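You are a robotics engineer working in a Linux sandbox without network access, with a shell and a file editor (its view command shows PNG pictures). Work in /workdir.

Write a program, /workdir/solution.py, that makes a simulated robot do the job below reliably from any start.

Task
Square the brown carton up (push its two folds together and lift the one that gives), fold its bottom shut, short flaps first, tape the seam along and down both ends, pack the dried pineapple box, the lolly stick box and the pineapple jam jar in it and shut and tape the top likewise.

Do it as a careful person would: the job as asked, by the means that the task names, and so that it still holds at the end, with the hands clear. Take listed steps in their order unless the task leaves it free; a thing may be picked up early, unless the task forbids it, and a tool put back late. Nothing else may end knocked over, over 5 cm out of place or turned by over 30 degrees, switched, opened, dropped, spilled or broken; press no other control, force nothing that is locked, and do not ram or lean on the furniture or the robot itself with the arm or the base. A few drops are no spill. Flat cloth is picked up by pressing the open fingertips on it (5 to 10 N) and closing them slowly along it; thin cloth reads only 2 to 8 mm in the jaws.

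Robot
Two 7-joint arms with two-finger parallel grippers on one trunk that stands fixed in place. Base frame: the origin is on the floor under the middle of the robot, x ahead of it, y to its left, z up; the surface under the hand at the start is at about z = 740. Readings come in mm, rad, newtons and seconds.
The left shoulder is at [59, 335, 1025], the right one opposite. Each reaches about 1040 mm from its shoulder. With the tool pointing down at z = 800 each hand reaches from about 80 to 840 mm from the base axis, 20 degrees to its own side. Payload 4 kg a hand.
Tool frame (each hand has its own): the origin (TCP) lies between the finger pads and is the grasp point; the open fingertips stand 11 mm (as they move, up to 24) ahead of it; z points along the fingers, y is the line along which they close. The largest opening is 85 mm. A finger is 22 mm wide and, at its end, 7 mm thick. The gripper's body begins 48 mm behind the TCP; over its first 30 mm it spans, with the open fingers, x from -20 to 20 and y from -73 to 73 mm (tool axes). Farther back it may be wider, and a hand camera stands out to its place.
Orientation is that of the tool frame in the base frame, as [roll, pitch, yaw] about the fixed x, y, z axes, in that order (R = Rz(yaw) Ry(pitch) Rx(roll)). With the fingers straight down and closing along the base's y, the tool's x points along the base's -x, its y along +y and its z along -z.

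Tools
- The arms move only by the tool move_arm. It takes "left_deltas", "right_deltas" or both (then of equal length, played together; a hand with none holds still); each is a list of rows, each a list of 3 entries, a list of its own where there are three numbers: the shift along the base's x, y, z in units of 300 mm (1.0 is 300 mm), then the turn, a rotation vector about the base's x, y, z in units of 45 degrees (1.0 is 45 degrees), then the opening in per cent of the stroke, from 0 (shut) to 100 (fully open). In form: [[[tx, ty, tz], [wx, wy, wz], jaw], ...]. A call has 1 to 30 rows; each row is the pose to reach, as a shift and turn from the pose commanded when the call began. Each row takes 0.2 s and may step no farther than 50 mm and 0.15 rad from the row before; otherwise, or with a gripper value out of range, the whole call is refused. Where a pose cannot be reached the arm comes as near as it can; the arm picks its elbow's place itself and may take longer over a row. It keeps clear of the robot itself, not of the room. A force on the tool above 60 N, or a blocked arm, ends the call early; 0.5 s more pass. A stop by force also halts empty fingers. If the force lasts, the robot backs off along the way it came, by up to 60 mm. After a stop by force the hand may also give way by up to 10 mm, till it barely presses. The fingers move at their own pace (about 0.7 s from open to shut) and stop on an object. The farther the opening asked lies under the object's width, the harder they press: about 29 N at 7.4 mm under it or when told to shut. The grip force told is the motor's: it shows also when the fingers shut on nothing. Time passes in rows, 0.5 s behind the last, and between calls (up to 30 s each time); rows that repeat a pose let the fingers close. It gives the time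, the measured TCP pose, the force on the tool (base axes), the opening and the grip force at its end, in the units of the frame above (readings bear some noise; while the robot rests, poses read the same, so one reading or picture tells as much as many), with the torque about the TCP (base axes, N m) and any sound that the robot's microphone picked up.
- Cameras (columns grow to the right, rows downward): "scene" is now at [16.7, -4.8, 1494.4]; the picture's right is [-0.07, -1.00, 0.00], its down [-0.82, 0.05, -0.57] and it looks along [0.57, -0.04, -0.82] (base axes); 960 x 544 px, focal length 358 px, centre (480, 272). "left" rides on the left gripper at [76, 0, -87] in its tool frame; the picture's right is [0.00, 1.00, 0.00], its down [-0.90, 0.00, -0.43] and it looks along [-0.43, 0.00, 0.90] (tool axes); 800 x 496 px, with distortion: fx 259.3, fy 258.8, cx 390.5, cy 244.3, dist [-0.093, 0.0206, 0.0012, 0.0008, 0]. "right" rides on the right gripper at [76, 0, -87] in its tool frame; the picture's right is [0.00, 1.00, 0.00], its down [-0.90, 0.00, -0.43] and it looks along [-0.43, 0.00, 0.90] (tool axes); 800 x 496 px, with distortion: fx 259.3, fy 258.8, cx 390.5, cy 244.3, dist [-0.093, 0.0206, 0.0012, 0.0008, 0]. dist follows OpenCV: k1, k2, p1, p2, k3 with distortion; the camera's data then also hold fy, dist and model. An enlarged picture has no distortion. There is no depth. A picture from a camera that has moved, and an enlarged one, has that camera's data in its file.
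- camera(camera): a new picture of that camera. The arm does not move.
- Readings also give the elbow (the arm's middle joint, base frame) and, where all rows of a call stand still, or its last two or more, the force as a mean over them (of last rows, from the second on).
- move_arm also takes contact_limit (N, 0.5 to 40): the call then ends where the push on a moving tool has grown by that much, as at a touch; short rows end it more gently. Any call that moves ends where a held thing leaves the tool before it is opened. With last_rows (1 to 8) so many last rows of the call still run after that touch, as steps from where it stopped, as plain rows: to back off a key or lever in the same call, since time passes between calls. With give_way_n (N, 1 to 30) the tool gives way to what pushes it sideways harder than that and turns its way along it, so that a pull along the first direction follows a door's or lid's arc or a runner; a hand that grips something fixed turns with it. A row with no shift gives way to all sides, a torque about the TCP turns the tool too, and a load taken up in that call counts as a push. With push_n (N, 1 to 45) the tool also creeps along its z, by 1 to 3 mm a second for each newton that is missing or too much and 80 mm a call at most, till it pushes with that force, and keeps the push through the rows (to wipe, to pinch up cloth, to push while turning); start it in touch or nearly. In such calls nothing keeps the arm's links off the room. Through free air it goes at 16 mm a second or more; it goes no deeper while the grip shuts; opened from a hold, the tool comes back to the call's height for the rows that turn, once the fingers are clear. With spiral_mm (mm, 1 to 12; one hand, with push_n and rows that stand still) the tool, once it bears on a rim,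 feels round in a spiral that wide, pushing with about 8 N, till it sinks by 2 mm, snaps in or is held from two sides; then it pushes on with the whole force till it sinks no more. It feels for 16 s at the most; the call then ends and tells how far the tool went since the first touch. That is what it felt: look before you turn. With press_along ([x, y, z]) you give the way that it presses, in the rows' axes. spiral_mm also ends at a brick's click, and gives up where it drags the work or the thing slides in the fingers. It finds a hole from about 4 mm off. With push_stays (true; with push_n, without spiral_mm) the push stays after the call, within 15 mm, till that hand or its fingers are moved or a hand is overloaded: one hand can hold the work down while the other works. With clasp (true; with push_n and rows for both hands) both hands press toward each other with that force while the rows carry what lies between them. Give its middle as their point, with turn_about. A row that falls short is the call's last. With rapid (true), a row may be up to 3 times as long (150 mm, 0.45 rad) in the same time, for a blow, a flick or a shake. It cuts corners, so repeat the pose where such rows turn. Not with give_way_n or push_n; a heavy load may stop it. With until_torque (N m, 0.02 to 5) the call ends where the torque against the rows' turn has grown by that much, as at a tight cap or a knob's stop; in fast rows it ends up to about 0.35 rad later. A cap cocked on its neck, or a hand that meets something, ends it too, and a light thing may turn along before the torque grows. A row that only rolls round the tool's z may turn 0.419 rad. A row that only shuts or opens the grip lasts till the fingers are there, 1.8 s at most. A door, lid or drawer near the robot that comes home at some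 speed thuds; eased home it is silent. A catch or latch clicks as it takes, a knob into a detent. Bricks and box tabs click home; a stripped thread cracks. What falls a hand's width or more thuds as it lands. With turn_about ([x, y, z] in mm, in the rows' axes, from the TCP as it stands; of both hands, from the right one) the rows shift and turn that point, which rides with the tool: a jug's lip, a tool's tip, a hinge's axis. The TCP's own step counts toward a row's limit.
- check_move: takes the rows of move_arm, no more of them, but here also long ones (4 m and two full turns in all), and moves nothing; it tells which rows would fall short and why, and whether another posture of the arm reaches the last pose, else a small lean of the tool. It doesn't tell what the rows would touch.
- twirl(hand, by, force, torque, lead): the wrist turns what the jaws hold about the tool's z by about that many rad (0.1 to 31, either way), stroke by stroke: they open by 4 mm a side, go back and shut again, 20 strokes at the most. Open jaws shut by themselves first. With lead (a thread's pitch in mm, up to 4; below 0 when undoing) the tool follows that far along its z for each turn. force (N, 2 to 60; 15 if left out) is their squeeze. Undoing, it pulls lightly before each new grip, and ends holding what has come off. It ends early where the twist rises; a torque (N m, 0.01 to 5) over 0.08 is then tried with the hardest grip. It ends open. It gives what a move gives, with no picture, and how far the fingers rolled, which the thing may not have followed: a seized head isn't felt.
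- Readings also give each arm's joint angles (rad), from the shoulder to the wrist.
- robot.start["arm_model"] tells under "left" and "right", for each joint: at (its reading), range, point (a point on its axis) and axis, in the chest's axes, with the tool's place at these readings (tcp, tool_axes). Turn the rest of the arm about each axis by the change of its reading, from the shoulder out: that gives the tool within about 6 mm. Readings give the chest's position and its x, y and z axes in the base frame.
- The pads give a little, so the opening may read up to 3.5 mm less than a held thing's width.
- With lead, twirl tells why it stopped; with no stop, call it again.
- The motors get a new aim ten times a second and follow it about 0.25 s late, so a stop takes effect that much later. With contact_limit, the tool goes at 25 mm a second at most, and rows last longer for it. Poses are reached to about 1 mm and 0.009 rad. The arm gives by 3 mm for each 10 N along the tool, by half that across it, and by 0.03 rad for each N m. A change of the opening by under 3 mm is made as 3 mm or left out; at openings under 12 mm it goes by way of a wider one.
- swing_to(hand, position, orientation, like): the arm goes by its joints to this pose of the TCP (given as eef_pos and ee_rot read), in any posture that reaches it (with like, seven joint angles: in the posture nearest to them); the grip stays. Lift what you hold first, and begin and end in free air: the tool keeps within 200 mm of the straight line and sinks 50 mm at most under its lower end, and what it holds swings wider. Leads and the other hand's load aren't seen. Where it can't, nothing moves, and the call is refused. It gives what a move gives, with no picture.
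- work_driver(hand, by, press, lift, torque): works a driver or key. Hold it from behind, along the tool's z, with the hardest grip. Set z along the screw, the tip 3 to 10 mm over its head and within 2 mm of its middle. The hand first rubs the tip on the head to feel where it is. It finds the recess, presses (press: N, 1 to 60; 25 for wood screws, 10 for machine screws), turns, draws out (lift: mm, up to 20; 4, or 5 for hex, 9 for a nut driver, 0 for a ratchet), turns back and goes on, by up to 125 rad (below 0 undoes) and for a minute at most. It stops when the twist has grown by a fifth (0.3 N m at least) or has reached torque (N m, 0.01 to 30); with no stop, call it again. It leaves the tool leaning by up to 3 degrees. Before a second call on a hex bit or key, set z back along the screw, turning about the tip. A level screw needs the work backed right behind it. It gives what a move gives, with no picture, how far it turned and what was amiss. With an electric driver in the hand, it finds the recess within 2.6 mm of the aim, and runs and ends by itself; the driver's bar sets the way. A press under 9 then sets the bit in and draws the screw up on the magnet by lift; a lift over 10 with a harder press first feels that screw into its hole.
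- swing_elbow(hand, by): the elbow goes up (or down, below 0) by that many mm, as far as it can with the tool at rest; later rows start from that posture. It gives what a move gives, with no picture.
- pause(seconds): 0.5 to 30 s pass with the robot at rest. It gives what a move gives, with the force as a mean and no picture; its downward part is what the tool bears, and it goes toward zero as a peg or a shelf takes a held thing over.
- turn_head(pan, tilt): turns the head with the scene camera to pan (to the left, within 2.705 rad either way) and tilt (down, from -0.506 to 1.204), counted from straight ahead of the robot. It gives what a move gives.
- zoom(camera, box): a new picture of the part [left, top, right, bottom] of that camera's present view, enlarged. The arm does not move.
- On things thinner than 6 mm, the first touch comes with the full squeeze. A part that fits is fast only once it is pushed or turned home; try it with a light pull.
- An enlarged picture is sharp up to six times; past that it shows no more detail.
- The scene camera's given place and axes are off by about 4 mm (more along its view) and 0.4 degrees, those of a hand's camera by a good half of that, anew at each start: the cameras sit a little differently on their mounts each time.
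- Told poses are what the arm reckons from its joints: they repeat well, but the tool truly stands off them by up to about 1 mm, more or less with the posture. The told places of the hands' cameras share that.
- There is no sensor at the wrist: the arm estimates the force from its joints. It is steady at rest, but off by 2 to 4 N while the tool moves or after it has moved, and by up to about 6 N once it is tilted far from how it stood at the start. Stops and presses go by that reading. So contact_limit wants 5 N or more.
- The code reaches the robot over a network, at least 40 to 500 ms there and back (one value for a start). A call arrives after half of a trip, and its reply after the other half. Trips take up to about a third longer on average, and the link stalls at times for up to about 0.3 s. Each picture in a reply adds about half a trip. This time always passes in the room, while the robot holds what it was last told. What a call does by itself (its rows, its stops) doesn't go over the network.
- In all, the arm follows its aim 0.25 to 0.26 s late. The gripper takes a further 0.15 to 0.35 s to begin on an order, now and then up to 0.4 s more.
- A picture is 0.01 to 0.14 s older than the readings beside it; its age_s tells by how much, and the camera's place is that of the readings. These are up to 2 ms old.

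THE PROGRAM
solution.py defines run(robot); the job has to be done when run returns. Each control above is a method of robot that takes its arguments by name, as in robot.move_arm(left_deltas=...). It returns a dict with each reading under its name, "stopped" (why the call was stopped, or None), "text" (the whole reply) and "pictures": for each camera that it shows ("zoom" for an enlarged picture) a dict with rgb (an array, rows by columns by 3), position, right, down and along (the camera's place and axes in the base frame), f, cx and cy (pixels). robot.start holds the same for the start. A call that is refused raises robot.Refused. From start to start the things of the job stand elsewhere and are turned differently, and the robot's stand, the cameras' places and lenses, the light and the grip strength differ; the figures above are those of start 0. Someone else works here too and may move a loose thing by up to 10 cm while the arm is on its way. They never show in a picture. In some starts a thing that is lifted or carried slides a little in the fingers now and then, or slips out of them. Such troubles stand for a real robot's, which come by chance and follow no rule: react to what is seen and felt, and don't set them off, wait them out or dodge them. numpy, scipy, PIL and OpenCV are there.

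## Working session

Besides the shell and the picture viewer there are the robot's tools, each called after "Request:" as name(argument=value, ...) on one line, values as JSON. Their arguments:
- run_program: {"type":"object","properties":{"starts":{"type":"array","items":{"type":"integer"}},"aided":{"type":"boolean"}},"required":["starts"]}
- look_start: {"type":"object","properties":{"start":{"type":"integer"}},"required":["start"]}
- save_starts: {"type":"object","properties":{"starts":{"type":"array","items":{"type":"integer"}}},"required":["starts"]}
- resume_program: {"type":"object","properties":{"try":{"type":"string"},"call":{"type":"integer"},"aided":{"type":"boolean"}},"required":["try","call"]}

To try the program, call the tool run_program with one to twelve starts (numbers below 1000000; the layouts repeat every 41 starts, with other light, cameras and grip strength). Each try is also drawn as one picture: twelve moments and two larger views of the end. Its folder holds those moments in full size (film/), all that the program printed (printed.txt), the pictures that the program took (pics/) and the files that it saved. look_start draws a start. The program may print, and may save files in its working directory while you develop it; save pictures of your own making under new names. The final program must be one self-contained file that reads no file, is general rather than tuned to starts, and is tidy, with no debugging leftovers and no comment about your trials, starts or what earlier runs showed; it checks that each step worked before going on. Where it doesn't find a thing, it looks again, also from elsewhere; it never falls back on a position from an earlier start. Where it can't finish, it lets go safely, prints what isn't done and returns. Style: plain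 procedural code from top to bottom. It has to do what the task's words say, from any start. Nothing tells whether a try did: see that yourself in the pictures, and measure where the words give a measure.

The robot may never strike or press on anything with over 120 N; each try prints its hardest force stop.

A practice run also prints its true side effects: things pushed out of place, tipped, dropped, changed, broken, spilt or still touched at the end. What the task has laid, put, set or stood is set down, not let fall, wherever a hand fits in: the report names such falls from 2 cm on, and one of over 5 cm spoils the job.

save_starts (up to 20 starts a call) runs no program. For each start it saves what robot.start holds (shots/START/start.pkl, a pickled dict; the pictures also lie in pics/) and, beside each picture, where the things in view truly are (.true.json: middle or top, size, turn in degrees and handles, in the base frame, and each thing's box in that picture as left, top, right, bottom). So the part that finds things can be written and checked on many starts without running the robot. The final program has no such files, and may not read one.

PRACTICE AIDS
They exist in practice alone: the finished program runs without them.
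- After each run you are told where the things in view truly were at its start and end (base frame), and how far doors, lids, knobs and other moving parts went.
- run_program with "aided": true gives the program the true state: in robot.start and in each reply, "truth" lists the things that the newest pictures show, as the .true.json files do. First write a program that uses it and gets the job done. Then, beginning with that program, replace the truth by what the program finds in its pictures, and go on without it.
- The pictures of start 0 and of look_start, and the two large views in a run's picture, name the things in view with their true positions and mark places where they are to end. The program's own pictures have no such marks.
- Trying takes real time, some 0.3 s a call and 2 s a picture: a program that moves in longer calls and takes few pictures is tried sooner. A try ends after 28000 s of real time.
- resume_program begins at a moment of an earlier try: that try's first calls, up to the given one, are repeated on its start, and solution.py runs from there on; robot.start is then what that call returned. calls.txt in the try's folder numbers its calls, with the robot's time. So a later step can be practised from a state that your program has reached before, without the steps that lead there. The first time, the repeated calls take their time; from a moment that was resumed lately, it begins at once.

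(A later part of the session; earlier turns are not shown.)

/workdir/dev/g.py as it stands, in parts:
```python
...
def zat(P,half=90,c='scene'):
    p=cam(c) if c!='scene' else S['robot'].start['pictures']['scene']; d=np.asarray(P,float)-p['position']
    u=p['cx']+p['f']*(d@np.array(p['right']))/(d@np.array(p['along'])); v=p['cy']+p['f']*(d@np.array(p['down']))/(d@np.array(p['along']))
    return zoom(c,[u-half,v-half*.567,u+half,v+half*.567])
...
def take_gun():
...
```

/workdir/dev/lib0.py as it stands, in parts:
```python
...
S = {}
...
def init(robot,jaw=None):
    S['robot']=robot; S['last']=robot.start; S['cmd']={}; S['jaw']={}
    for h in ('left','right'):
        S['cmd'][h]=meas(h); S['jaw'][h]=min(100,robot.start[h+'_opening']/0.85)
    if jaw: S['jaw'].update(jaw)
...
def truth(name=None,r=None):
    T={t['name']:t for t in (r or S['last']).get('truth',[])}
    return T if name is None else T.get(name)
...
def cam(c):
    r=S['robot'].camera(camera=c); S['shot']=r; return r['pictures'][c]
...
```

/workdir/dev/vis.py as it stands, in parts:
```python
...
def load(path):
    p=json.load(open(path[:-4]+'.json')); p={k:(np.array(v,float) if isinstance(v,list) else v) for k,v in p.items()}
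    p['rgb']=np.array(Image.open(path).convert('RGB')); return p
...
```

```bash
cd /workdir && cat dev/lib0.py dev/c.py dev/g.py dev/mk.sh
```

```text
import numpy as np, json, math
from scipy.spatial.transform import Rotation as Rot
np.set_printoptions(precision=1, suppress=True, linewidth=200)
S = {}
def unit(v):
    v=np.asarray(v,float); return v/np.linalg.norm(v)
def rot(axis,deg): return Rot.from_rotvec(unit(axis)*math.radians(deg)).as_matrix()
def frame(z,x=None,y=None):
    z=unit(z)
    if x is not None:
        x=unit(np.asarray(x,float)-z*np.dot(x,z)); y=np.cross(z,x)
    else:
        y=unit(np.asarray(y,float)-z*np.dot(y,z)); x=np.cross(y,z)
    return np.column_stack([x,y,z])
def meas(h):
    r=S['last']; return np.array(r[h+'_eef_pos'],float), Rot.from_euler('xyz',r[h+'_ee_rot']).as_matrix()
def force(h): return np.array(S['last'][h+'_wrist_force'],float)
def init(robot,jaw=None):
    S['robot']=robot; S['last']=robot.start; S['cmd']={}; S['jaw']={}
    for h in ('left','right'):
        S['cmd'][h]=meas(h); S['jaw'][h]=min(100,robot.start[h+'_opening']/0.85)
    if jaw: S['jaw'].update(jaw)
def sync(h): S['cmd'][h]=meas(h)
def truth(name=None,r=None):
    T={t['name']:t for t in (r or S['last']).get('truth',[])}
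    return T if name is None else T.get(name)
def dense(p0,R0,j0,way,n=None):
    out=[]
    for k,(p,R,j) in enumerate(way):
        rv=Rot.from_matrix(R@R0.T).as_rotvec()
        m=n[k]
        for i in range(1,m+1):
            t=i/m; out.append((p0+(p-p0)*t,Rot.from_rotvec(rv*t).as_matrix()@R0,j))
        p0,R0=p,R
    return out
def move(step=40.,ang=0.13,**kw):
    ways={}
    for h in ('left','right'):
        w=kw.pop(h,None)
        if w is None: continue
        if isinstance(w,tuple): w=[w]
        p0,R0=S['cmd'][h]; j0=S['jaw'][h]; ww=[]
        for e in w:
            e=list(e)+[None]*(3-len(e))
            p0=p0 if e[0] is None else np.asarray(e[0],float); R0=R0 if e[1] is None else e[1]; j0=j0 if e[2] is None else e[2]
            ww.append((p0,R0,j0))
        ways[h]=ww
    L=max(len(w) for w in ways.values())
    for w in ways.values(): w+= [w[-1]]*(L-len(w))
    n=[1]*L
    for h,w in ways.items():
        p0,R0=S['cmd'][h]
        for k,(p,R,j) in enumerate(w):
            n[k]=max(n[k],math.ceil(np.linalg.norm(p-p0)/step-1e-6),math.ceil(Rot.from_matrix(R@R0.T).magnitude()/ang-1e-6)); p0,R0=p,R
    D={h:dense(*S['cmd'][h],S['jaw'][h],w,n) for h,w in ways.items()}
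    N=sum(n); a=0
    while a<N:
        args={}
        for h,d in D.items():
            p0,R0=S['cmd'][h]
            args[h+'_deltas']=[[((p-p0)/300).tolist(),(Rot.from_matrix(R@R0.T).as_rotvec()/(math.pi/4)).tolist(),float(j)] for p,R,j in d[a:a+30]]
        r=S['robot'].move_arm(**args,**kw); S['last']=r
        if r['stopped']:
            print('  STOP',r['stopped'][:200])
            for h in D: sync(h)
            if 'held thing' in r['stopped'] and not S.get('carry'):
                k=int(r['stopped'].split('row ')[1].split()[0].strip(':'))
                a+=k-1
                if all(np.linalg.norm(d[a][0]-S['cmd'][h][0])<49 and Rot.from_matrix(d[a][1]@S['cmd'][h][1].T).magnitude()<0.149 for h,d in D.items()): continue
            for h,d in D.items(): S['jaw'][h]=d[min(a,N-1)][2]
            break
        for h,d in D.items():
            p,R,j=d[a:a+30][-1]; S['cmd'][h]=(p,R); S['jaw'][h]=j
            pm,Rm=meas(h)
            if any(k in kw for k in ('push_n','give_way_n')): sync(h)
            elif np.linalg.norm(pm-p)>8+0.7*np.linalg.norm(force(h)) or Rot.from_matrix(R@Rm.T).magnitude()>0.08:
                print('  OFF',h,pm-p,round(Rot.from_matrix(R@Rm.T).magnitude(),3),force(h),extra(r))
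        a+=30
    return r
def extra(r):
    return [l for l in r['text'].split('\n') if not l.startswith(('clock','left_','right_','chest','head','left joints','right joints','stopped','stops so'))]
def swing(h,p,R,like=None):
    kw={} if like is None else {'like':[float(x) for x in like]}
    r=S['robot'].swing_to(hand=h,position=[float(x) for x in p],orientation=Rot.from_matrix(R).as_euler('xyz').tolist(),**kw)
    S['last']=r; S['cmd'][h]=(np.asarray(p,float),R)
    if r['stopped']: print('  STOP',r['stopped']); sync(h)
    return r
def cam(c):
    r=S['robot'].camera(camera=c); S['shot']=r; return r['pictures'][c]
def zoom(c,box):
    r=S['robot'].zoom(camera=c,box=[int(b) for b in box]); S['shot']=r; return r['pictures']['zoom']
def rep(tag=''):
    r=S['last']
    print(tag,'t',r['clock'],*[f"| {h[0]} {np.array(r[h+'_eef_pos'])} F{np.array(r[h+'_wrist_force'])} o{r[h+'_opening']}" for h in ('left','right')],extra(r) or '')
DOWN=frame([0,0,-1],x=[-1,0,0])
CAMP=np.array([76,0,-87.]); CAMZ=np.array([-0.43,0,0.903])
def look_pose(target,dirn,dist,xhint):
    "tool pose whose camera looks along dirn at target"
    C=frame(dirn,x=xhint); R=C@frame(CAMZ,x=[1,0,0]).T
    return np.asarray(target,float)-unit(dirn)*dist-R@CAMP,R
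def cs(tag=''):
    T=truth(); o=[]
    c=T.get('brown carton')
    if c: o.append(f"c{c['centre']} yaw{c['yaw']} tilt{c['tilt']} z{c['foot_top_z']}")
    for n,t in sorted(T.items()):
        if 'now' in t and abs(t['now'])>1.5 and n.split()[2:] not in (['back','wall'],['right','wall']):
            w=n.split()[2:]; o.append(''.join(x[0] for x in w)+f":{t['now']:.0f}")
    r=S['last']
    print(tag,f"t{r['clock']}",' '.join(o),*[f"|{h[0]} {np.array(r[h+'_eef_pos'])} F{np.array(r[h+'_wrist_force'])}" for h in ('left','right')],extra(r) or '')
Z=np.array([0,0,1.])
def phi(): return truth('brown carton left wall')['now']
def sind(a): return math.sin(math.radians(a))
def cosd(a): return math.cos(math.radians(a))
def tip(w): return 24.3-57*(1-math.sqrt(1-((w/2-5.8)/57)**2))
up=lambda P,h:(P[0]+Z*h,)+tuple(P[1:])
def box():
    T=truth(); c=T['brown carton']; a=math.radians(c['yaw']); ex=np.array([math.cos(a),math.sin(a),0]); ey=np.cross(Z,ex)
    P=np.array(c['centre'],float); i=np.array(T['brown carton back wall' if 'brown carton back wall' in T else 'brown carton back bottom flap']['centre'],float)
    if (i-P)@ey<0: ex,ey=-ex,-ey
    c=P+ey*82; 
    if ex[1]>0: ex,ey=-ex,-ey
    return c,ex,ey
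def flap_pose(H,out,a,r,t,gap=0,jaw=0):
    d=-out*sind(a)+Z*cosd(a); n=out*cosd(a)+Z*sind(a)
    z=-out*sind(t)-Z*cosd(t); R=frame(z,x=out)
    k=np.clip((a-(90-t))/15,-1,1)
    corner=H+d*r+n*(1.75+gap)
    return corner-R[:,0]*11*k-z*24.3,R,jaw
def hold_pose(P,ex,ey,psi,lean=48,w=85):
    l=-ey*cosd(psi)-ex*sind(psi); z=-l*sind(lean)-Z*cosd(lean); R=frame(z,x=Z)
    return P-z*tip(w)+R[:,0]*11,R,w/.85
def long_pose(c,ex,ey,sg,a,gap=0,r=55):
    out=sg*ey; d=-out*sind(a)+Z*cosd(a); n=out*cosd(a)+Z*sind(a)
    z=unit(-out*.4-ex*sg*.4-Z); R=frame(z,x=ey)
    corner=c+out*82+Z*48+d*r+n*(1.75+gap)
    k=np.clip(R[:,0]@n*4,-1,1); m=np.clip(R[:,1]@n*4,-1,1)
    return corner+R[:,0]*11*k+R[:,1]*6*m-z*24.3,R,0
def near_pose(c,ex,ey,a,r=63,gap=0,at=0):
    d=ey*sind(a)+Z*cosd(a); n=-ey*cosd(a)+Z*sind(a); P=c-ey*82+Z*48+d*r+n*(1.75+gap)+ex*at
    p,R,j=hold_pose(np.zeros(3),ex,ey,35); f=R[:,1]*np.sign(R[:,1]@ey)
    k=np.clip(R[:,0]@n*4,-1,1)
    return P-f*(46+3.5*cosd(a))-R[:,2]*tip(85)+R[:,0]*11*k,R,j
def far_pose(c,ex,ey,a,gap=0,r=55,at=55):
    p,R,j=long_pose(c,ex,ey,1,a,gap,r); return p+ex*at,R,j
def edge_press(c,ex,ey,sg,a,dz=0):
    out=sg*ey; d=-out*sind(a)+Z*cosd(a); n=out*cosd(a)+Z*sind(a)
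    z=-sg*ex*sind(38)-Z*cosd(38); R=frame(z,x=ey); lo=R[:,1]*np.sign(-R[:,1][2])
    P=c+out*82+Z*48+d*82+n*1.75*sind(a)+sg*ex*40
    P=P+out*np.interp(a,[0,45,90],[0,3,22])-Z*np.interp(a,[0,20,45,70,90],[7,7,5,7,7])+Z*dz
    return P-z*24.3-lo*6.5,R,0
def gun_now():
    g=truth('red tape gun'); p,R=meas('right'); c=np.array(g['centre']); v=R[:,1]*S['vs']
    d=c-np.array(g['handles'][0]); u=unit(d-v*(d@v)); return c,np.column_stack([u,v,np.cross(u,v)]),d@v
def gs(tag):
    r=S['last']; c,G,dv=gun_now(); p,R=meas('right')
    print(tag,f"t{r['clock']}",'grip@',G.T@(p-c),'ang',round(math.degrees(math.atan2(G[:,0]@R[:,2],G[:,0]@R[:,0])),1),'dv',round(dv,1),'low',truth('red tape gun')['foot_top_z'][0],'F',np.array(r['right_wrist_force']),'T',r['right_wrist_torque'],'o',r['right_opening'],r['right_grip_force'],str(extra(r) or '')[:200])
def zat(P,half=90,c='scene'):
    p=cam(c) if c!='scene' else S['robot'].start['pictures']['scene']; d=np.asarray(P,float)-p['position']
    u=p['cx']+p['f']*(d@np.array(p['right']))/(d@np.array(p['along'])); v=p['cy']+p['f']*(d@np.array(p['down']))/(d@np.array(p['along']))
    return zoom(c,[u-half,v-half*.567,u+half,v+half*.567])
def hold():
    c,G,_=gun_now(); p,R=meas('right'); S['gt']=G.T@(p-c); S['gR']=G.T@R
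def gun_pose(roller,s,th):
    u=-(s*cosd(th)+Z*sind(th)); w=np.cross(Z,s); G=np.column_stack([u,np.cross(w,u),w])
    return np.asarray(roller,float)+G@(S['gt']-[142,-50,0]),G@S['gR']
def take_gun():
    g=truth('red tape gun'); a=math.radians(g['yaw']); u=np.array([math.cos(a),math.sin(a),0]); v=np.cross(Z,u); S['vs']=-1
    p=np.array(g['centre'])-105*u-16*v+Z*18; R=frame(-Z,x=u)
    swing('right',p+Z*120,R); move(right=(p,R,60),step=20)
    move(right=(None,None,0)); gs('grip')
    N=p+u*255-Z*47
    arc=lambda a:(N+rot(v,a)@(p-N),R)
    move(right=[arc(a) for a in (10,20,30,40,50)],step=15); gs('50')
    move(right=(S['cmd']['right'][0]+Z*150,rot(v,-21)@R),step=12); gs('lift')
    S['last']=S['robot'].pause(seconds=1); gs('hang')
    move(right=(None,R)); gs('vert')
#!/bin/bash
cd /workdir; cat "$@" > solution.py; python3 -m py_compile solution.py
```

```bash
cd /workdir && cat dev/e3.py dev/e5.py dev/e6.py dev/e7.py dev/e8.py; cat runs/025_start38/printed.txt | cut -c1-250 | tail -30; tail -5 runs/025_start38/calls.txt | cut -c1-200
```

```text
def edge_pose(edge,out,t):
    z=-Z*cosd(t)-out*sind(t); R=frame(z,x=out)
    return edge+R[:,0]*11-z*24,R
def run(robot):
    init(robot)
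    c=truth('brown carton'); a=math.radians(c['yaw']); ex=np.array([math.cos(a),math.sin(a),0]); ey=np.cross(Z,ex)
    o=np.array(c['centre'][:2]+[740.])
    C0=o+270*ex
    def B(f): return C0-ex*160*max(cosd(f),0)
    def sq(f): return np.interp(f,[12,20,30,40,50,60,90],[16,12,6,3,2,1,1])
    def PL(f,s=None):
        t=np.interp(f,[68,90],[0,40]); h=1.2+22*sind(t)
        x=min(h*cosd(f)/sind(f)-3.5/sind(f) if f>60 else 99, -3.5*sind(f)+22*cosd(t)-(2.3+3.5*cosd(f))*cosd(t)/max(sind(t),1e-3) if t>10 else -3.5*sind(f))
        return edge_pose(B(f)-220*ex+ex*(x+(sq(f) if s is None else s))+Z*h,-ex,t)
    def PR(f,s=None):
        s=sq(f) if s is None else s
        w=np.interp(f,[45,80],[85,45]); t=np.interp(f,[12,40,68,80,110,135],[9,14,28,33,33,16])
        u=ex*cosd(f)+Z*sind(f); n=ex*sind(f)-Z*cosd(f)
        Cc=B(f)+Z*3.5+160*u
        z=-Z*cosd(t)-ex*sind(t); m=ex*cosd(t)-Z*sind(t)
        if f<=110:
            d=np.interp(f,[12,40,80,100,110],[1.5,8,15,17,21.5])
            e=Cc-Z*d if f<20 else Cc+3.5*n-d*u if f>=70 else Cc+ex*(3.5*sind(f)-(d-3.5*cosd(f))*math.tan(math.radians(t)))-Z*d
            p=e-ex*s-m*w/2
        else: p=Cc+Z*3.0-ex*30+m*w/2
        return p-z*tip(w),frame(z,x=-ey),w/0.85
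    swing('left',*up(PL(2,-8),150)); swing('right',*up(PR(2,-8),150)[:2])
    move(left=(None,None,0))
    move(left=up(PL(2,-8),15),right=up(PR(2,-8),15))
    move(left=PL(2,-8),right=PR(2,-8),step=6)
    move(left=PL(2),right=PR(2),step=4); cs('push')
    for fs,st in [([4,8,12],3),([16,20,25,30,35,40],6),([50,60,68],10),([72,76,80,85,90],10),([95,100,105,110],8)]:
        move(left=[PL(f) for f in fs],right=[PR(f) for f in fs],step=st); cs(fs[-1])
    cam('scene')
    p,R=S['cmd']['left']; move(left=[(p-ex*20,R),(p-ex*60-R[:,2]*100,R),(p-ex*60-R[:,2]*100+Z*120,R)],step=20); cs('leftoff')
    move(right=[PR(f) for f in np.linspace(110,131,6)],step=10); cs('top')
    move(right=[PR(f) for f in np.linspace(131,105,6)],step=10)
    p,R=S['cmd']['right']; move(right=[(p+Z*20+ex*15,R),(p+Z*50+ex*40,R)],step=10); cs('rest')
    move(right=(S['cmd']['right'][0]+Z*100+ex*40,None)); cam('scene')
    T=truth('brown carton'); o=np.array(T['centre'][:2]+[740.]); a=math.radians(T['yaw']); ex=np.array([math.cos(a),math.sin(a),0]); ey=np.cross(Z,ex)
    c0=o+Z*83.5; c1=o+Z*128.5+ex*-90
    def clasp(sg,c,ang,gap,off=np.zeros(3)):
        g=38; e=unit(ey-Z); z=-sg*ex*cosd(g)+e*sind(g); R=frame(z,x=-sg*ex)
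        p=sg*ex*(113.5+gap)-z*tip(60)-R[:,0]*11+off
        Q=rot(ex,-ang); return c+Q@p,Q@R,60/.85
    for h,sg in (('left',-1),('right',1)):
        P=clasp(sg,c0,0,40); swing(h,P[0]+Z*150,P[1]); print(h,S['last'][h+'_joint angles'])
    both=lambda *a:dict(left=clasp(-1,*a),right=clasp(1,*a))
    move(**both(c0,0,40)); move(**both(c0,0,5),step=15); move(**both(c0,0,-7),step=4); cs('clasp'); cam('scene')
    move(**both(c0+Z*75,0,-7),step=15); cs('lift')
    n=8; ct=[(c0+(c1-c0)*k/n)*[1,1,0]+Z*(740+160) for k in range(n+1)]
    move(left=[clasp(-1,ct[k],90*k/n,-7) for k in range(n+1)],right=[clasp(1,ct[k],90*k/n,-7) for k in range(n+1)],step=15,ang=0.06); cs('turned'); cam('scene')
    print(S['last']['left_joint angles'],S['last']['right_joint angles'])
    move(**both(c1,90,-7),step=6); cs('down')
    move(**both(c1,90,30),step=8); cs('free')
    move(**both(c1+Z*150,90,60)); cam('scene'); print(truth())
def clasp(sg,c,ex,ang,gap,w=66):
    ey=np.cross(Z,ex); g=38; e=unit(ey-Z); z=-sg*ex*cosd(g)+e*sind(g); R=frame(z,x=-sg*ex)
    p=sg*ex*(113.5+gap)-z*tip(w)-R[:,0]*11
    Q=rot(ex,-ang); return c+Q@p,Q@R,w/.85
def run(robot):
    init(robot); cam('scene')
    T=truth('brown carton'); o=np.array(T['centre'][:2]+[740.]); a=math.radians(T['yaw']); ex=np.array([math.cos(a),math.sin(a),0]); ey=np.cross(Z,ex)
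    lean=160*cosd(phi()); c0=o+Z*81; c1=o+Z*128.5-ex*110
    L=lambda c,a,g:clasp(-1,c,ex,a,g); Rr=lambda c,a,g:clasp(1,c,ex,a,g)
    P=L(c0,0,20); swing('left',P[0]+Z*150,P[1]); P=Rr(c0,0,lean+30); swing('right',P[0]+Z*150,P[1])
    move(left=L(c0,0,20),right=Rr(c0,0,lean+30)); cs('near')
    move(left=L(c0,0,-5),right=Rr(c0,0,lean*.6),step=10); cs('a')
    c0=c0+Z*3
    move(left=L(c0,0,-5),right=Rr(c0,0,5),step=6); cs('b')
    move(left=L(c0,0,-8),right=Rr(c0,0,-8),step=4); cs('clasp'); cam('scene')
    both=lambda *a:dict(left=L(*a),right=Rr(*a))
    move(**both(c0+Z*75,0,-8),step=15); cs('lift')
    n=8; ct=[(c0+(c1-c0)*k/n)*[1,1,0]+Z*(740+160) for k in range(n+1)]
    move(left=[L(ct[k],90*k/n,-8) for k in range(n+1)],right=[Rr(ct[k],90*k/n,-8) for k in range(n+1)],step=15,ang=0.06); cs('turned'); cam('scene')
    move(**both(c1,90,-8),step=6); cs('down')
    move(**both(c1,90,30),step=8); cs('free')
    move(**both(c1+Z*200,90,60)); cam('scene'); cs('end'); print({k:(v.get('pivot'),v.get('centre')) for k,v in truth().items() if 'carton' in k})
def run(robot):
    init(robot); cam('scene'); c,ex,ey=box()
    F=lambda sg,a,gap=0:flap_pose(c+sg*ex*112+Z*44,sg*ex,a,60,float(np.interp(a,[130,170],[25,0])),gap)
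    for h,sg in (('left',-1),('right',1)):
        P=F(sg,0,20); swing(h,P[0]+Z*60,P[1])
    move(left=F(-1,0,20),right=F(1,0,20),step=15)
    def go(a0,a1,**k):
        As=np.linspace(a0,a1,int(abs(a1-a0)/15)+2); move(left=[F(-1,a) for a in As],right=[F(1,a) for a in As],step=k.get('step',12))
        T=truth(); print(a1,T['brown carton left bottom flap']['now'],T['brown carton right bottom flap']['now'],force('left'),force('right'))
    go(0,120); go(120,35)
    for k in range(3): go(35,120); go(120,35)
    go(35,120); robot.pause(seconds=10); go(120,35); print('held 10')
    go(35,120); robot.pause(seconds=30); go(120,35); print('held 30')
    go(35,120); robot.pause(seconds=30); robot.pause(seconds=30); robot.pause(seconds=30); go(120,35); print('held 90')
    go(35,135); go(135,35); go(35,150); go(150,45); cam('scene')
def run(robot):
    init(robot,{'left':0,'right':0}); cam('scene'); c,ex,ey=box(); print(c,ex)
    J=lambda:print(S['last']['left_joint angles'],S['last']['right_joint angles'])
    E=lambda sg,a,dz=0:edge_press(c,ex,ey,sg,a,dz)
    P=E(-1,0,80)
    swing('left',P[0]+[0,100,0],P[1],like=[.3,.6,-1,1.8,.4,1.,-1])
    J(); RA=frame(-Z,x=ey); A=c+ey*45+Z*(44+1.75+11)
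    move(left=P,right=(A+Z*110,RA,100)); J()
    move(left=E(-1,0,20),right=(A+Z*35,RA),step=20)
    move(right=(A-Z*8,RA),step=8); cs('A')
    for As in ([0],[5,10,20],[30,40],[50,58]):
        move(left=[E(-1,a) for a in As],step=5); cs(As[-1])
    cam('scene')
    move(right=[(A+Z*110,RA),E(1,0,40)],step=20); cs('Aoff')
    move(left=[E(-1,a) for a in (70,80,90)],step=6); cs(90); J()
    move(right=E(1,0,15))
    for As in ([0],[5,10,20],[30,40],[50,60,70,80,90]):
        move(right=[E(1,a) for a in As],step=5); cs(As[-1])
    cam('scene'); S['last']=robot.pause(seconds=10)
    move(left=[E(-1,a,12) for a in (80,60,45)]+[E(-1,45,70)],right=[E(1,a,12) for a in (80,60,45)]+[E(1,45,70)],step=15); cs('rest')
    move(right=([450,-560,1050],frame(-Z,x=[1,0,0]),60),left=(S['cmd']['left'][0]+[0,150,0],None,100)); cam('scene'); c,ex,ey=box(); print(c,ex)
    H=c+ex*45+Z*49.75
    move(left=[hold_pose(H+Z*110,ex,ey,42),hold_pose(H+Z*50,ex,ey,42)],step=25); cs('over')
    move(left=hold_pose(H,ex,ey,42),step=8); cs('0'); move(left=hold_pose(H-Z*8,ex,ey,42),step=8); cs('-8'); J(); cam('scene'); cam('left')
    take_gun(); cam('right'); cam('scene')
def run(robot):
    init(robot); import pickle; out=[]
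    P=np.array([500,-330,900.])
    p,R=look_pose(P+Z*90,[0,-1,0],380,[-1,0,0]); move(left=(p,R)); print(p)
    for x,j in (([1,0,0],100),([0,1,0],100),([0,1,0],61),([0,1,0],26),([0,1,0],0)):
        move(right=(P,frame(-Z,x=x),j)); S['last']=robot.pause(seconds=1)
        z=zoom('left',[220,144,560,344]); out.append((z,meas('right'),S['last']['right_opening']))
    pickle.dump(out,open('hand.pkl','wb'))
A t137.7 c[366.0, -202.0, 869.0] yaw-91.0 tilt90 z[821.0, 917.0] lbf:97 lw:88 rbf:96 |l [ 367.6 -151.8 1035.1] F[ 0.1  1.9 -1.4] |r [ 493.4 -204.6  918. ] F[3.1 0.2 2.4] 
0 t139.2 c[366.0, -202.0, 869.0] yaw-91.0 tilt90 z[821.0, 917.0] lbf:97 lw:88 rbf:96 |l [ 368.1 -152.4 1018.6] F[-0.4  2.7  4.7] |r [ 493.1 -204.6  918.2] F[ 2.2 -0.2  1.8] 
20 t141.2 c[368.0, -202.0, 869.0] yaw-91.0 tilt90 z[821.0, 917.0] btf:2 fbf:15 lbf:97 lw:88 rbf:96 |l [ 392.7 -153.3 1015.9] F[-5.8  4.2  8.2] |r [ 493.2 -204.3  918.5] F[3.  0.1 2.2] 
40 t143.0 c[368.0, -202.0, 869.0] yaw-91.0 tilt90 z[821.0, 917.0] btf:2 fbf:35 lbf:97 lw:88 rbf:96 |l [ 418.1 -153.5 1004.1] F[-0.2  2.9  8. ] |r [ 492.5 -204.2  918.4] F[1.  0.3 2.6] 
58 t144.9 c[361.0, -202.0, 869.0] yaw-91.0 tilt90 z[821.0, 917.0] fbf:56 ftf:5 lbf:97 lw:88 rbf:96 |l [ 430.9 -153.6  984.2] F[2.1 2.7 6.5] |r [ 492.8 -204.3  918.4] F[0.9 0.  2.6] 
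Aoff t148.8 c[358.0, -202.0, 869.0] yaw-91.0 tilt90 z[821.0, 917.0] fbf:57 ftf:6 lbf:89 lw:88 rbf:86 |l [ 429.8 -153.7  982.1] F[1.5 1.8 2.9] |r [ 528.9 -254.4 1055.3] F[ 3.   1.6 -0.7] 
90 t151.3 c[347.0, -202.0, 867.0] yaw-91.0 tilt88 z[819.0, 915.0] fbf:90 ftf:12 lbf:90 lw:88 rbf:90 |l [ 430.4 -154.   939.7] F[1.7 1.9 6.9] |r [ 528.9 -254.3 1055.3] F[ 3.   1.6 -0.6] 
[0.129, 0.764, -0.904, 1.653, 0.201, 0.469, -0.864] [-0.222, 0.454, 0.033, 1.454, -0.66, 1.454, 0.391]
0 t154.1 c[347.0, -202.0, 867.0] yaw-91.0 tilt88 z[819.0, 915.0] fbf:90 ftf:12 lbf:90 lw:88 rbf:90 |l [ 430.3 -154.1  939.7] F[1.9 1.7 6.4] |r [ 530.  -254.7 1014.8] F[2.1 2.2 1.9] 
20 t156.1 c[341.0, -199.0, 869.0] yaw-94.0 tilt90 z[821.0, 917.0] bbf:7 fbf:90 ftf:6 lbf:90 lw:88 rbf:90 |l [ 427.6 -154.4  938.8] F[0.5 2.5 7.2] |r [ 504.6 -254.4 1011.1] F[ 5.8 -0.7  1. ] 
40 t157.9 c[340.0, -199.0, 869.0] yaw-94.0 tilt90 z[821.0, 917.0] bbf:26 fbf:90 ftf:7 lbf:90 lw:88 rbf:90 |l [ 426.8 -154.3  938.8] F[-0.7  2.4  7.3] |r [ 481.9 -253.3 1001.6] F[6.9 1.  5.3] 
90 t161.6 c[351.0, -199.0, 869.0] yaw-94.0 tilt90 z[821.0, 917.0] bbf:84 btf:6 fbf:90 lbf:90 lw:88 rbf:90 |l [ 425.8 -155.1  938.8] F[-3.9  1.3  5.4] |r [ 471.5 -254.3  943.5] F[ 3.9 -1.6 17. ] 
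rest t175.0 c[349.0, -192.0, 869.0] yaw-97.0 tilt90 z[821.0, 917.0] bbf:50 fbf:53 lbf:89 lw:88 rbf:89 |l [ 422.2 -153.  1064.3] F[ 0.5  2.2 -3.5] |r [ 476.1 -253.7 1064.6] F[ 1.9  0.6 -0.5] 
[ 430.4 -202.   869. ] [-0.1 -1.   0. ]
over t181.5 c[349.0, -192.0, 869.0] yaw-97.0 tilt90 z[821.0, 917.0] bbf:50 fbf:53 lbf:89 lw:88 rbf:89 |l [ 424.1 -246.1  984.6] F[ 1.1  4.8 -1.3] |r [ 449.7 -559.  1050.2] F[1.1 0.6 0.9] 
0 t183.5 c[349.0, -192.0, 869.0] yaw-97.0 tilt90 z[821.0, 917.0] bbf:82 fbf:83 lbf:90 lw:88 rbf:90 |l [ 425.2 -246.6  940.1] F[1.  5.  7.7] |r [ 449.6 -559.  1050.3] F[1.2 0.6 0.9] 
-8 t184.3 c[349.0, -192.0, 869.0] yaw-97.0 tilt90 z[821.0, 917.0] bbf:89 fbf:90 lbf:90 lw:88 rbf:90 |l [ 425.7 -246.6  933.6] F[0.8 4.1 9.1] |r [ 449.6 -559.  1050.3] F[1.1 0.6 0.8] 
[0.988, 0.62, -0.14, 1.775, 1.922, 0.257, -2.042] [-0.389, 0.349, 0.211, 1.421, -0.073, 1.382, 0.6]
Traceback (most recent call last):
  File "solution.py", line 201, in run
    take_gun(); cam('right'); cam('scene')
    ~~~~~~~~^^
  File "solution.py", line 167, in take_gun
    g=truth('red tape gun'); a=math.radians(g['yaw']); u=np.array([math.cos(a),math.sin(a),0]); v=np.cross(Z,u); S['vs']=-1
                                            ~^^^^^^^
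TypeError: 'NoneType' object is not subscriptable
74 181.5 s move_arm
75 183.5 s move_arm
76 184.3 s move_arm
77 184.4 s camera
78 184.6 s camera
```

```bash
cd /workdir && python3 -c "
import json,glob
d=json.load(open(glob.glob('shots/38/pics/*scene*.true.json')[0]))
for t in (d if isinstance(d,list) else d.get('things',d)): print(json.dumps(t)[:420])
"; cat dev/kin.py dev/vis.py dev/mont.py
```

```text
{"name": "brown carton", "centre": [451.0, -170.0, 742.0], "size": [220.0, 96.0, 4.0], "yaw": -90.0, "tilt": 0, "foot_top_z": [740.0, 743.0]}
{"name": "dried pineapple box", "centre": [455.0, 149.0, 764.0], "size": [120.0, 52.0, 40.0], "yaw": 103.0, "tilt": 0, "foot_top_z": [744.0, 784.0], "box": [271, 295, 350, 357]}
{"name": "brown carton inside", "top": [408.0, -170.0, 823.0], "size": [208.0, 148.0], "yaw": -90.0}
{"name": "lolly stick box", "centre": [538.0, 168.0, 759.0], "size": [125.0, 45.0, 30.0], "yaw": 103.0, "tilt": 0, "foot_top_z": [744.0, 774.0], "box": [259, 267, 334, 321]}
{"name": "pineapple jam jar", "centre": [377.0, 132.0, 774.0], "size": [52.0, 52.0, 60.0], "yaw": 103.0, "tilt": 0, "foot_top_z": [744.0, 804.0], "box": [307, 339, 345, 378]}
{"name": "teal goods tray", "centre": [460.0, 150.0, 745.0], "size": [180.0, 260.0, 11.0], "yaw": 103.0, "tilt": 0, "foot_top_z": [740.0, 751.0], "box": [247, 260, 385, 410]}
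{"name": "brown carton back wall", "centre": [451.0, -330.0, 751.0], "moves": "turns", "axis": [-1.0, 0.0, 0.0], "pivot": [451.0, -440.0, 749.0], "now": 178.0, "shut_open": [90.0, 0.0], "box": [490, 228, 608, 294]}
{"name": "brown carton back top flap", "centre": [539.0, -330.0, 751.0], "handles": [[572.0, -330.0, 751.0]], "moves": "turns", "axis": [0.0, 1.0, 0.0], "pivot": [499.0, -330.0, 751.0], "now": 0.0, "shut_open": [90.0, 0.0], "box": [479, 202, 584, 255]}
{"name": "brown carton back bottom flap", "centre": [362.0, -330.0, 751.0], "handles": [[330.0, -365.0, 751.0]], "moves": "turns", "axis": [0.0, -1.0, 0.0], "pivot": [402.0, -330.0, 751.0], "now": 0.0, "shut_open": [90.0, 0.0], "box": [509, 263, 626, 329]}
{"name": "brown carton left wall", "centre": [451.0, -140.0, 748.0], "moves": "turns", "axis": [-1.0, 0.0, 0.0], "pivot": [451.0, -220.0, 749.0], "now": 2.0, "shut_open": [90.0, 0.0], "box": [416, 257, 506, 319]}
{"name": "brown carton front top flap", "centre": [539.0, -170.0, 742.0], "handles": [[572.0, -170.0, 742.0]], "moves": "turns", "axis": [0.0, -1.0, 0.0], "pivot": [499.0, -170.0, 742.0], "now": 0.0, "shut_open": [90.0, 0.0], "box": [409, 230, 491, 257]}
{"name": "brown carton left top flap", "centre": [535.0, -140.0, 748.0], "handles": [[568.0, -140.0, 748.0]], "moves": "turns", "axis": [0.0, 1.0, -0.03], "pivot": [495.0, -140.0, 748.0], "now": 0.0, "shut_open": [90.0, 0.0], "box": [408, 229, 490, 280]}
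{"name": "brown carton front bottom flap", "centre": [362.0, -170.0, 742.0], "handles": [[329.0, -134.0, 742.0]], "moves": "turns", "axis": [0.0, 1.0, 0.0], "pivot": [402.0, -170.0, 742.0], "now": 0.0, "shut_open": [90.0, 0.0], "box": [431, 295, 551, 358]}
{"name": "brown carton left bottom flap", "centre": [366.0, -140.0, 748.0], "handles": [[333.0, -165.0, 749.0]], "moves": "turns", "axis": [0.0, -1.0, 0.03], "pivot": [406.0, -140.0, 748.0], "now": 0.0, "shut_open": [90.0, 0.0], "box": [430, 293, 521, 355]}
{"name": "carton leaflet", "centre": [810.0, -250.0, 873.0], "size": [420.0, 193.0, 265.0], "yaw": -90.0, "tilt": 0, "foot_top_z": [740.0, 1005.0], "box": [341, 26, 552, 208]}
{"name": "red tape gun", "centre": [460.0, -590.0, 769.0], "size": [307.0, 125.0, 58.0], "yaw": 10.0, "tilt": 0, "foot_top_z": [740.0, 798.0], "handles": [[371.0, -623.0, 769.0]], "box": [615, 157, 723, 270]}
import numpy as np, pickle
from scipy.spatial.transform import Rotation as Rot
from scipy.optimize import least_squares
AM=pickle.load(open('/workdir/shots/0/start.pkl','rb'))['arm_model']; CH=np.array([0,0,1024.7])
def fk(h,q,pts=False):
    m=AM[h]; R=np.eye(3); t=np.zeros(3); P=[]
    for p,a,q0,qi in zip(m['point'],m['axis'],m['at'],q):
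        p=np.array(p); a=np.array(a); P.append(R@p+t+CH); Ri=Rot.from_rotvec(a/np.linalg.norm(a)*(qi-q0)).as_matrix()
        t=t+R@(p-Ri@p); R=R@Ri
    out=R@np.array(m['tcp'])+t+CH, R@np.array(m['tool_axes']).T
    return out+(np.array(P),) if pts else out
def ik(h,p,R,q0,w=2.0):
    lo,hi=np.array(AM[h]['range']).T
    def f(q):
        pp,RR=fk(h,q); return np.r_[pp-p,200*Rot.from_matrix(RR@R.T).as_rotvec(),w*(q-q0)]
    s=least_squares(f,np.clip(q0,lo+.06,hi-.06),bounds=(lo+.05,hi-.05),max_nfev=60)
    return s.x,np.linalg.norm(s.fun[:6])
def sols(h,p,R,n=30,seed=0):
    lo,hi=np.array(AM[h]['range']).T; rng=np.random.default_rng(seed); out=[]
    for _ in range(n):
        q,e=ik(h,p,R,rng.uniform(lo*.8,hi*.8),.2)
        if e<1.5: out.append(q)
    return out
import numpy as np, json, cv2
from PIL import Image
def load(path):
    p=json.load(open(path[:-4]+'.json')); p={k:(np.array(v,float) if isinstance(v,list) else v) for k,v in p.items()}
    p['rgb']=np.array(Image.open(path).convert('RGB')); return p
def project(p,P):
    P=np.asarray(P,float)-p['position']
    z=P@p['along']; z=np.where(z>1,z,np.nan); x=P@p['right']/z; y=P@p['down']/z
    if 'dist' in p:
        k1,k2,p1,p2,k3=p['dist']; r=x*x+y*y; g=1+r*(k1+r*(k2+r*k3))
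        x,y=x*g+2*p1*x*y+p2*(r+2*x*x), y*g+p1*(r+2*y*y)+2*p2*x*y
    return np.stack([p['cx']+p['f']*x,p['cy']+p.get('fy',p['f'])*y],-1)
def ray(p,uv):
    uv=np.asarray(uv,float); xd=(uv[...,0]-p['cx'])/p['f']; yd=(uv[...,1]-p['cy'])/p.get('fy',p['f']); x,y=xd,yd
    if 'dist' in p:
        k1,k2,p1,p2,k3=p['dist']
        for _ in range(30):
            r=x*x+y*y; g=1+r*(k1+r*(k2+r*k3))
            x,y=(xd-2*p1*x*y-p2*(r+2*x*x))/g,(yd-p1*(r+2*y*y)-2*p2*x*y)/g
    return x[...,None]*p['right']+y[...,None]*p['down']+p['along']
def hit(p,uv,z):
    d=ray(p,uv); return p['position']+d*((z-p['position'][2])/d[...,2])[...,None]
def ortho(p,o,ex,ey,xr,yr,s):
    xs=np.arange(xr[0],xr[1],s); ys=np.arange(yr[0],yr[1],s)
    P=np.asarray(o,float)+xs[None,:,None]*np.asarray(ex,float)+ys[:,None,None]*np.asarray(ey,float)
    uv=np.nan_to_num(project(p,P),nan=-9).astype(np.float32)
    return cv2.remap(p['rgb'],uv[...,0],uv[...,1],cv2.INTER_CUBIC)
def grid(im,xr,yr,s,d=20):
    im=im.copy()
    for x in range(int(np.ceil(xr[0]/d)*d),int(xr[1]),d):
        c=int(round((x-xr[0])/s)); im[::3,c]=(0,255,255); cv2.putText(im,str(x),(c+2,10),0,0.35,(255,255,0))
    for y in range(int(np.ceil(yr[0]/d)*d),int(yr[1]),d):
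        c=int(round((y-yr[0])/s)); im[c,::3]=(0,255,255); cv2.putText(im,str(y),(2,c-2),0,0.35,(255,255,0))
    return im
import sys
from PIL import Image, ImageDraw
def mont(files,out,cols=2,w=800):
    ims=[Image.open(f).convert('RGB') for f in files]
    ims=[i.resize((w,int(i.height*w/i.width)),Image.LANCZOS) for i in ims]
    h=max(i.height for i in ims); rows=(len(ims)+cols-1)//cols
    M=Image.new('RGB',(w*cols,h*rows))
    for k,(i,f) in enumerate(zip(ims,files)):
        M.paste(i,((k%cols)*w,(k//cols)*h)); ImageDraw.Draw(M).text(((k%cols)*w+3,(k//cols)*h+3),f.split('/')[-1],fill=(255,255,0))
    M.save(out)
if __name__=='__main__':
    mont(sys.argv[3:],'/tmp/m.png',int(sys.argv[1]),int(sys.argv[2]))
```

```bash
cd /workdir && cat > dev/e9.py <<'E'
def run(robot):
    init(robot,{'left':100,'right':60}); cam('scene'); zat([790,-250,880],125); S['last']=S['shot']; cam('right'); S['last']=S['shot']
    take_gun(); cam('right'); cam('scene'); cam('left')
E
dev/mk.sh dev/lib0.py dev/c.py dev/g.py dev/e9.py
```

```text
(no output)
```

Request:
resume_program(try="025_start38", call=78, aided=true)

```text
start 38: the program crashed; ended at 185 s after 1 calls; force stops 0; side effects: order carton back bottom is still touched; order carton front bottom is still touched; picture: runs/026_start38/film.png
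truly, at the start (base frame, mm): brown carton middle [451.0, -170.0, 742.0], turned -90.0 degrees; dried pineapple box middle [455.0, 149.0, 764.0], turned 103.0 degrees; brown carton inside top [408.0, -170.0, 823.0], turned -90.0 degrees; lolly stick box middle [538.0, 168.0, 759.0], turned 103.0 degrees; pineapple jam jar middle [377.0, 132.0, 774.0], turned 103.0 degrees; teal goods tray middle [460.0, 150.0, 745.0], turned 103.0 degrees; brown carton back wall middle [451.0, -330.0, 751.0], turned to 178.0 degrees (shut 90.0, open 0.0); brown carton back top flap middle [539.0, -330.0, 751.0], turned to 0.0 degrees (shut 90.0, open 0.0); brown carton back bottom flap middle [362.0, -330.0, 751.0], turned to 0.0 degrees (shut 90.0, open 0.0); brown carton left wall middle [451.0, -140.0, 748.0], turned to 2.0 degrees (shut 90.0, open 0.0); brown carton front top flap middle [539.0, -170.0, 742.0], turned to 0.0 degrees (shut 90.0, open 0.0); brown carton left top flap middle [535.0, -140.0, 748.0], turned to 0.0 degrees (shut 90.0, open 0.0); brown carton front bottom flap middle [362.0, -170.0, 742.0], turned to 0.0 degrees (shut 90.0, open 0.0); brown carton left bottom flap middle [366.0, -140.0, 748.0], turned to 0.0 degrees (shut 90.0, open 0.0); carton leaflet middle [810.0, -250.0, 873.0], turned -90.0 degrees; red tape gun middle [460.0, -590.0, 769.0], turned 10.0 degrees
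truly, at the end (base frame, mm): brown carton middle [349.0, -192.0, 869.0], turned -97.0 degrees; dried pineapple box middle [455.0, 149.0, 764.0], turned 103.0 degrees; brown carton inside top [430.0, -202.0, 911.0], turned -97.0 degrees; lolly stick box middle [538.0, 168.0, 759.0], turned 103.0 degrees; pineapple jam jar middle [377.0, 132.0, 774.0], turned 103.0 degrees; brown carton right bottom flap middle [423.0, -276.0, 913.0], turned to 89.7 degrees (shut 90.0, open 0.0); brown carton back bottom flap middle [470.0, -214.0, 918.0], turned to 89.3 degrees (shut 90.0, open 0.0); brown carton front bottom flap middle [390.0, -197.0, 917.0], turned to 89.9 degrees (shut 90.0, open 0.0); brown carton right wall middle [416.0, -316.0, 869.0], turned to 87.7 degrees (shut 90.0, open 0.0); brown carton back wall middle [511.0, -219.0, 869.0], turned to 92.3 degrees (shut 90.0, open 0.0); brown carton left bottom flap middle [437.0, -135.0, 913.0], turned to 89.7 degrees (shut 90.0, open 0.0); brown carton right top flap middle [416.0, -316.0, 784.0], turned to -0.0 degrees (shut 90.0, open 0.0); brown carton left wall middle [444.0, -94.0, 869.0], turned to 87.7 degrees (shut 90.0, open 0.0); brown carton back top flap middle [510.0, -219.0, 780.0], turned to 1.0 degrees (shut 90.0, open 0.0); brown carton front top flap middle [350.0, -192.0, 780.0], turned to 0.6 degrees (shut 90.0, open 0.0); brown carton left top flap middle [444.0, -94.0, 784.0], turned to -0.0 degrees (shut 90.0, open 0.0)
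truly, parts that move: brown carton back wall turns from 90 (shut) to 0 (open) degrees: 178 at the start, 92.3 to 178 on the way, 92.3 at the end; brown carton back top flap turns from 90 (shut) to 0 (open) degrees: 0 at the start, -1.5 to 6.2 on the way, 1 at the end; brown carton back bottom flap turns from 90 (shut) to 0 (open) degrees: 0 at the start, -1.2 to 89.3 on the way, 89.3 at the end; brown carton left wall turns from 90 (shut) to 0 (open) degrees: 2 at the start, 2 to 87.7 on the way, 87.7 at the end; brown carton front top flap turns from 90 (shut) to 0 (open) degrees: 0 at the start, -1.1 to 12 on the way, 0.6 at the end; brown carton left top flap turns from 90 (shut) to 0 (open) degrees: 0 at the start, 0 to 0 on the way, -0 at the end; brown carton front bottom flap turns from 90 (shut) to 0 (open) degrees: 0 at the start, -1.3 to 90.3 on the way, 89.9 at the end; brown carton left bottom flap turns from 90 (shut) to 0 (open) degrees: 0 at the start, 0 to 97.1 on the way, 89.7 at the end
Traceback (most recent call last):
  File "solution.py", line 178, in run
    init(robot,{'left':100,'right':60}); cam('scene'); zat([790,-250,880],125); S['last']=S['shot']; cam('right'); S['last']=S['shot']
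                                                       ~~~^^^^^^^^^^^^^^^^^^^^
  File "solution.py", line 158, in zat
    p=cam(c) if c!='scene' else S['robot'].start['pictures']['scene']; d=np.asarray(P,float)-p['position']
                                ~~~~~~~~~~~~~~~~~~~~~~~~~~~~^^^^^^^^^
KeyError: 'scene'
```

```bash
cd /workdir && sed -i "s/p=cam(c) if c!='scene' else S\['robot'\].start\['pictures'\]\['scene'\]/p=cam(c)/" dev/g.py && cat > dev/e9.py <<'E'
def run(robot):
    init(robot,{'left':100,'right':60}); zat([790,-250,880],125); cam('right'); S['last']=S['shot']
    take_gun(); cam('right'); cam('scene'); cam('left')
E
dev/mk.sh dev/lib0.py dev/c.py dev/g.py dev/e9.py
```

```text
(no output)
```

Request:
resume_program(try="025_start38", call=78, aided=true)

```text
start 38: the program crashed; ended at 185 s after 3 calls; force stops 0; side effects: order carton back bottom is still touched; order carton front bottom is still touched; picture: runs/027_start38/film.png
truly, at the start (base frame, mm): brown carton middle [451.0, -170.0, 742.0], turned -90.0 degrees; dried pineapple box middle [455.0, 149.0, 764.0], turned 103.0 degrees; brown carton inside top [408.0, -170.0, 823.0], turned -90.0 degrees; lolly stick box middle [538.0, 168.0, 759.0], turned 103.0 degrees; pineapple jam jar middle [377.0, 132.0, 774.0], turned 103.0 degrees; teal goods tray middle [460.0, 150.0, 745.0], turned 103.0 degrees; brown carton back wall middle [451.0, -330.0, 751.0], turned to 178.0 degrees (shut 90.0, open 0.0); brown carton back top flap middle [539.0, -330.0, 751.0], turned to 0.0 degrees (shut 90.0, open 0.0); brown carton back bottom flap middle [362.0, -330.0, 751.0], turned to 0.0 degrees (shut 90.0, open 0.0); brown carton left wall middle [451.0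, -140.0, 748.0], turned to 2.0 degrees (shut 90.0, open 0.0); brown carton front top flap middle [539.0, -170.0, 742.0], turned to 0.0 degrees (shut 90.0, open 0.0); brown carton left top flap middle [535.0, -140.0, 748.0], turned to 0.0 degrees (shut 90.0, open 0.0); brown carton front bottom flap middle [362.0, -170.0, 742.0], turned to 0.0 degrees (shut 90.0, open 0.0); brown carton left bottom flap middle [366.0, -140.0, 748.0], turned to 0.0 degrees (shut 90.0, open 0.0); carton leaflet middle [810.0, -250.0, 873.0], turned -90.0 degrees; red tape gun middle [460.0, -590.0, 769.0], turned 10.0 degrees
truly, at the end (base frame, mm): brown carton middle [349.0, -192.0, 869.0], turned -97.0 degrees; dried pineapple box middle [455.0, 149.0, 764.0], turned 103.0 degrees; brown carton inside top [430.0, -202.0, 911.0], turned -97.0 degrees; lolly stick box middle [538.0, 168.0, 759.0], turned 103.0 degrees; pineapple jam jar middle [377.0, 132.0, 774.0], turned 103.0 degrees; brown carton right bottom flap middle [423.0, -276.0, 913.0], turned to 89.7 degrees (shut 90.0, open 0.0); brown carton back bottom flap middle [470.0, -214.0, 918.0], turned to 89.3 degrees (shut 90.0, open 0.0); brown carton front bottom flap middle [390.0, -197.0, 917.0], turned to 89.9 degrees (shut 90.0, open 0.0); brown carton right wall middle [416.0, -316.0, 869.0], turned to 87.7 degrees (shut 90.0, open 0.0); brown carton back wall middle [511.0, -219.0, 869.0], turned to 92.3 degrees (shut 90.0, open 0.0); brown carton left bottom flap middle [437.0, -135.0, 913.0], turned to 89.7 degrees (shut 90.0, open 0.0); brown carton right top flap middle [416.0, -316.0, 784.0], turned to -0.0 degrees (shut 90.0, open 0.0); brown carton left wall middle [444.0, -94.0, 869.0], turned to 87.7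 degrees (shut 90.0, open 0.0); brown carton back top flap middle [510.0, -219.0, 780.0], turned to 1.0 degrees (shut 90.0, open 0.0); brown carton front top flap middle [350.0, -192.0, 780.0], turned to 0.6 degrees (shut 90.0, open 0.0); brown carton left top flap middle [444.0, -94.0, 784.0], turned to -0.0 degrees (shut 90.0, open 0.0)
truly, parts that move: brown carton back wall turns from 90 (shut) to 0 (open) degrees: 178 at the start, 92.3 to 178 on the way, 92.3 at the end; brown carton back top flap turns from 90 (shut) to 0 (open) degrees: 0 at the start, 0 to 1 on the way, 1 at the end; brown carton back bottom flap turns from 90 (shut) to 0 (open) degrees: 0 at the start, 0 to 89.3 on the way, 89.3 at the end; brown carton left wall turns from 90 (shut) to 0 (open) degrees: 2 at the start, 2 to 87.7 on the way, 87.7 at the end; brown carton front top flap turns from 90 (shut) to 0 (open) degrees: 0 at the start, 0 to 0.6 on the way, 0.6 at the end; brown carton left top flap turns from 90 (shut) to 0 (open) degrees: 0 at the start, 0 to 0 on the way, -0 at the end; brown carton front bottom flap turns from 90 (shut) to 0 (open) degrees: 0 at the start, 0 to 89.9 on the way, 89.9 at the end; brown carton left bottom flap turns from 90 (shut) to 0 (open) degrees: 0 at the start, 0 to 89.7 on the way, 89.7 at the end
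Traceback (most recent call last):
  File "solution.py", line 179, in run
    take_gun(); cam('right'); cam('scene'); cam('left')
    ~~~~~~~~^^
  File "solution.py", line 167, in take_gun
    g=truth('red tape gun'); a=math.radians(g['yaw']); u=np.array([math.cos(a),math.sin(a),0]); v=np.cross(Z,u); S['vs']=-1
                                            ~^^^^^^^
TypeError: 'NoneType' object is not subscriptable
```

```bash
cd /workdir && cat >> dev/lib0.py <<'E'
def see(name,order=('scene','left','right')):
    if truth(name): return truth(name)
    for c in order:
        cam(c); S['last']=S['shot']
        if truth(name): return truth(name)
    print('not seen',name)
E
sed -i "s/g=truth('red tape gun'); a=math/g=see('red tape gun'); a=math/; s/g=truth('red tape gun'); p,R=meas/g=see('red tape gun',('right','scene','left')); p,R=meas/" dev/g.py
cat > dev/e9.py <<'E'
def run(robot):
    init(robot,{'left':100,'right':60}); zat([790,-250,880],125)
    take_gun(); cam('right'); cam('scene'); cam('left')
E
dev/mk.sh dev/lib0.py dev/c.py dev/g.py dev/e9.py; ls runs/027_start38/pics; python3 -c "
import json,glob
for f in sorted(glob.glob('runs/025_start38/pics/*.json'))[-4:]: print(f)
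"
```

```text
108_left.json
108_left.png
109_scene.json
109_scene.png
110_zoom.json
110_zoom.png
111_right.json
111_right.png
runs/025_start38/pics/095_scene.json
runs/025_start38/pics/100_scene.json
runs/025_start38/pics/104_scene.json
runs/025_start38/pics/105_left.json
```

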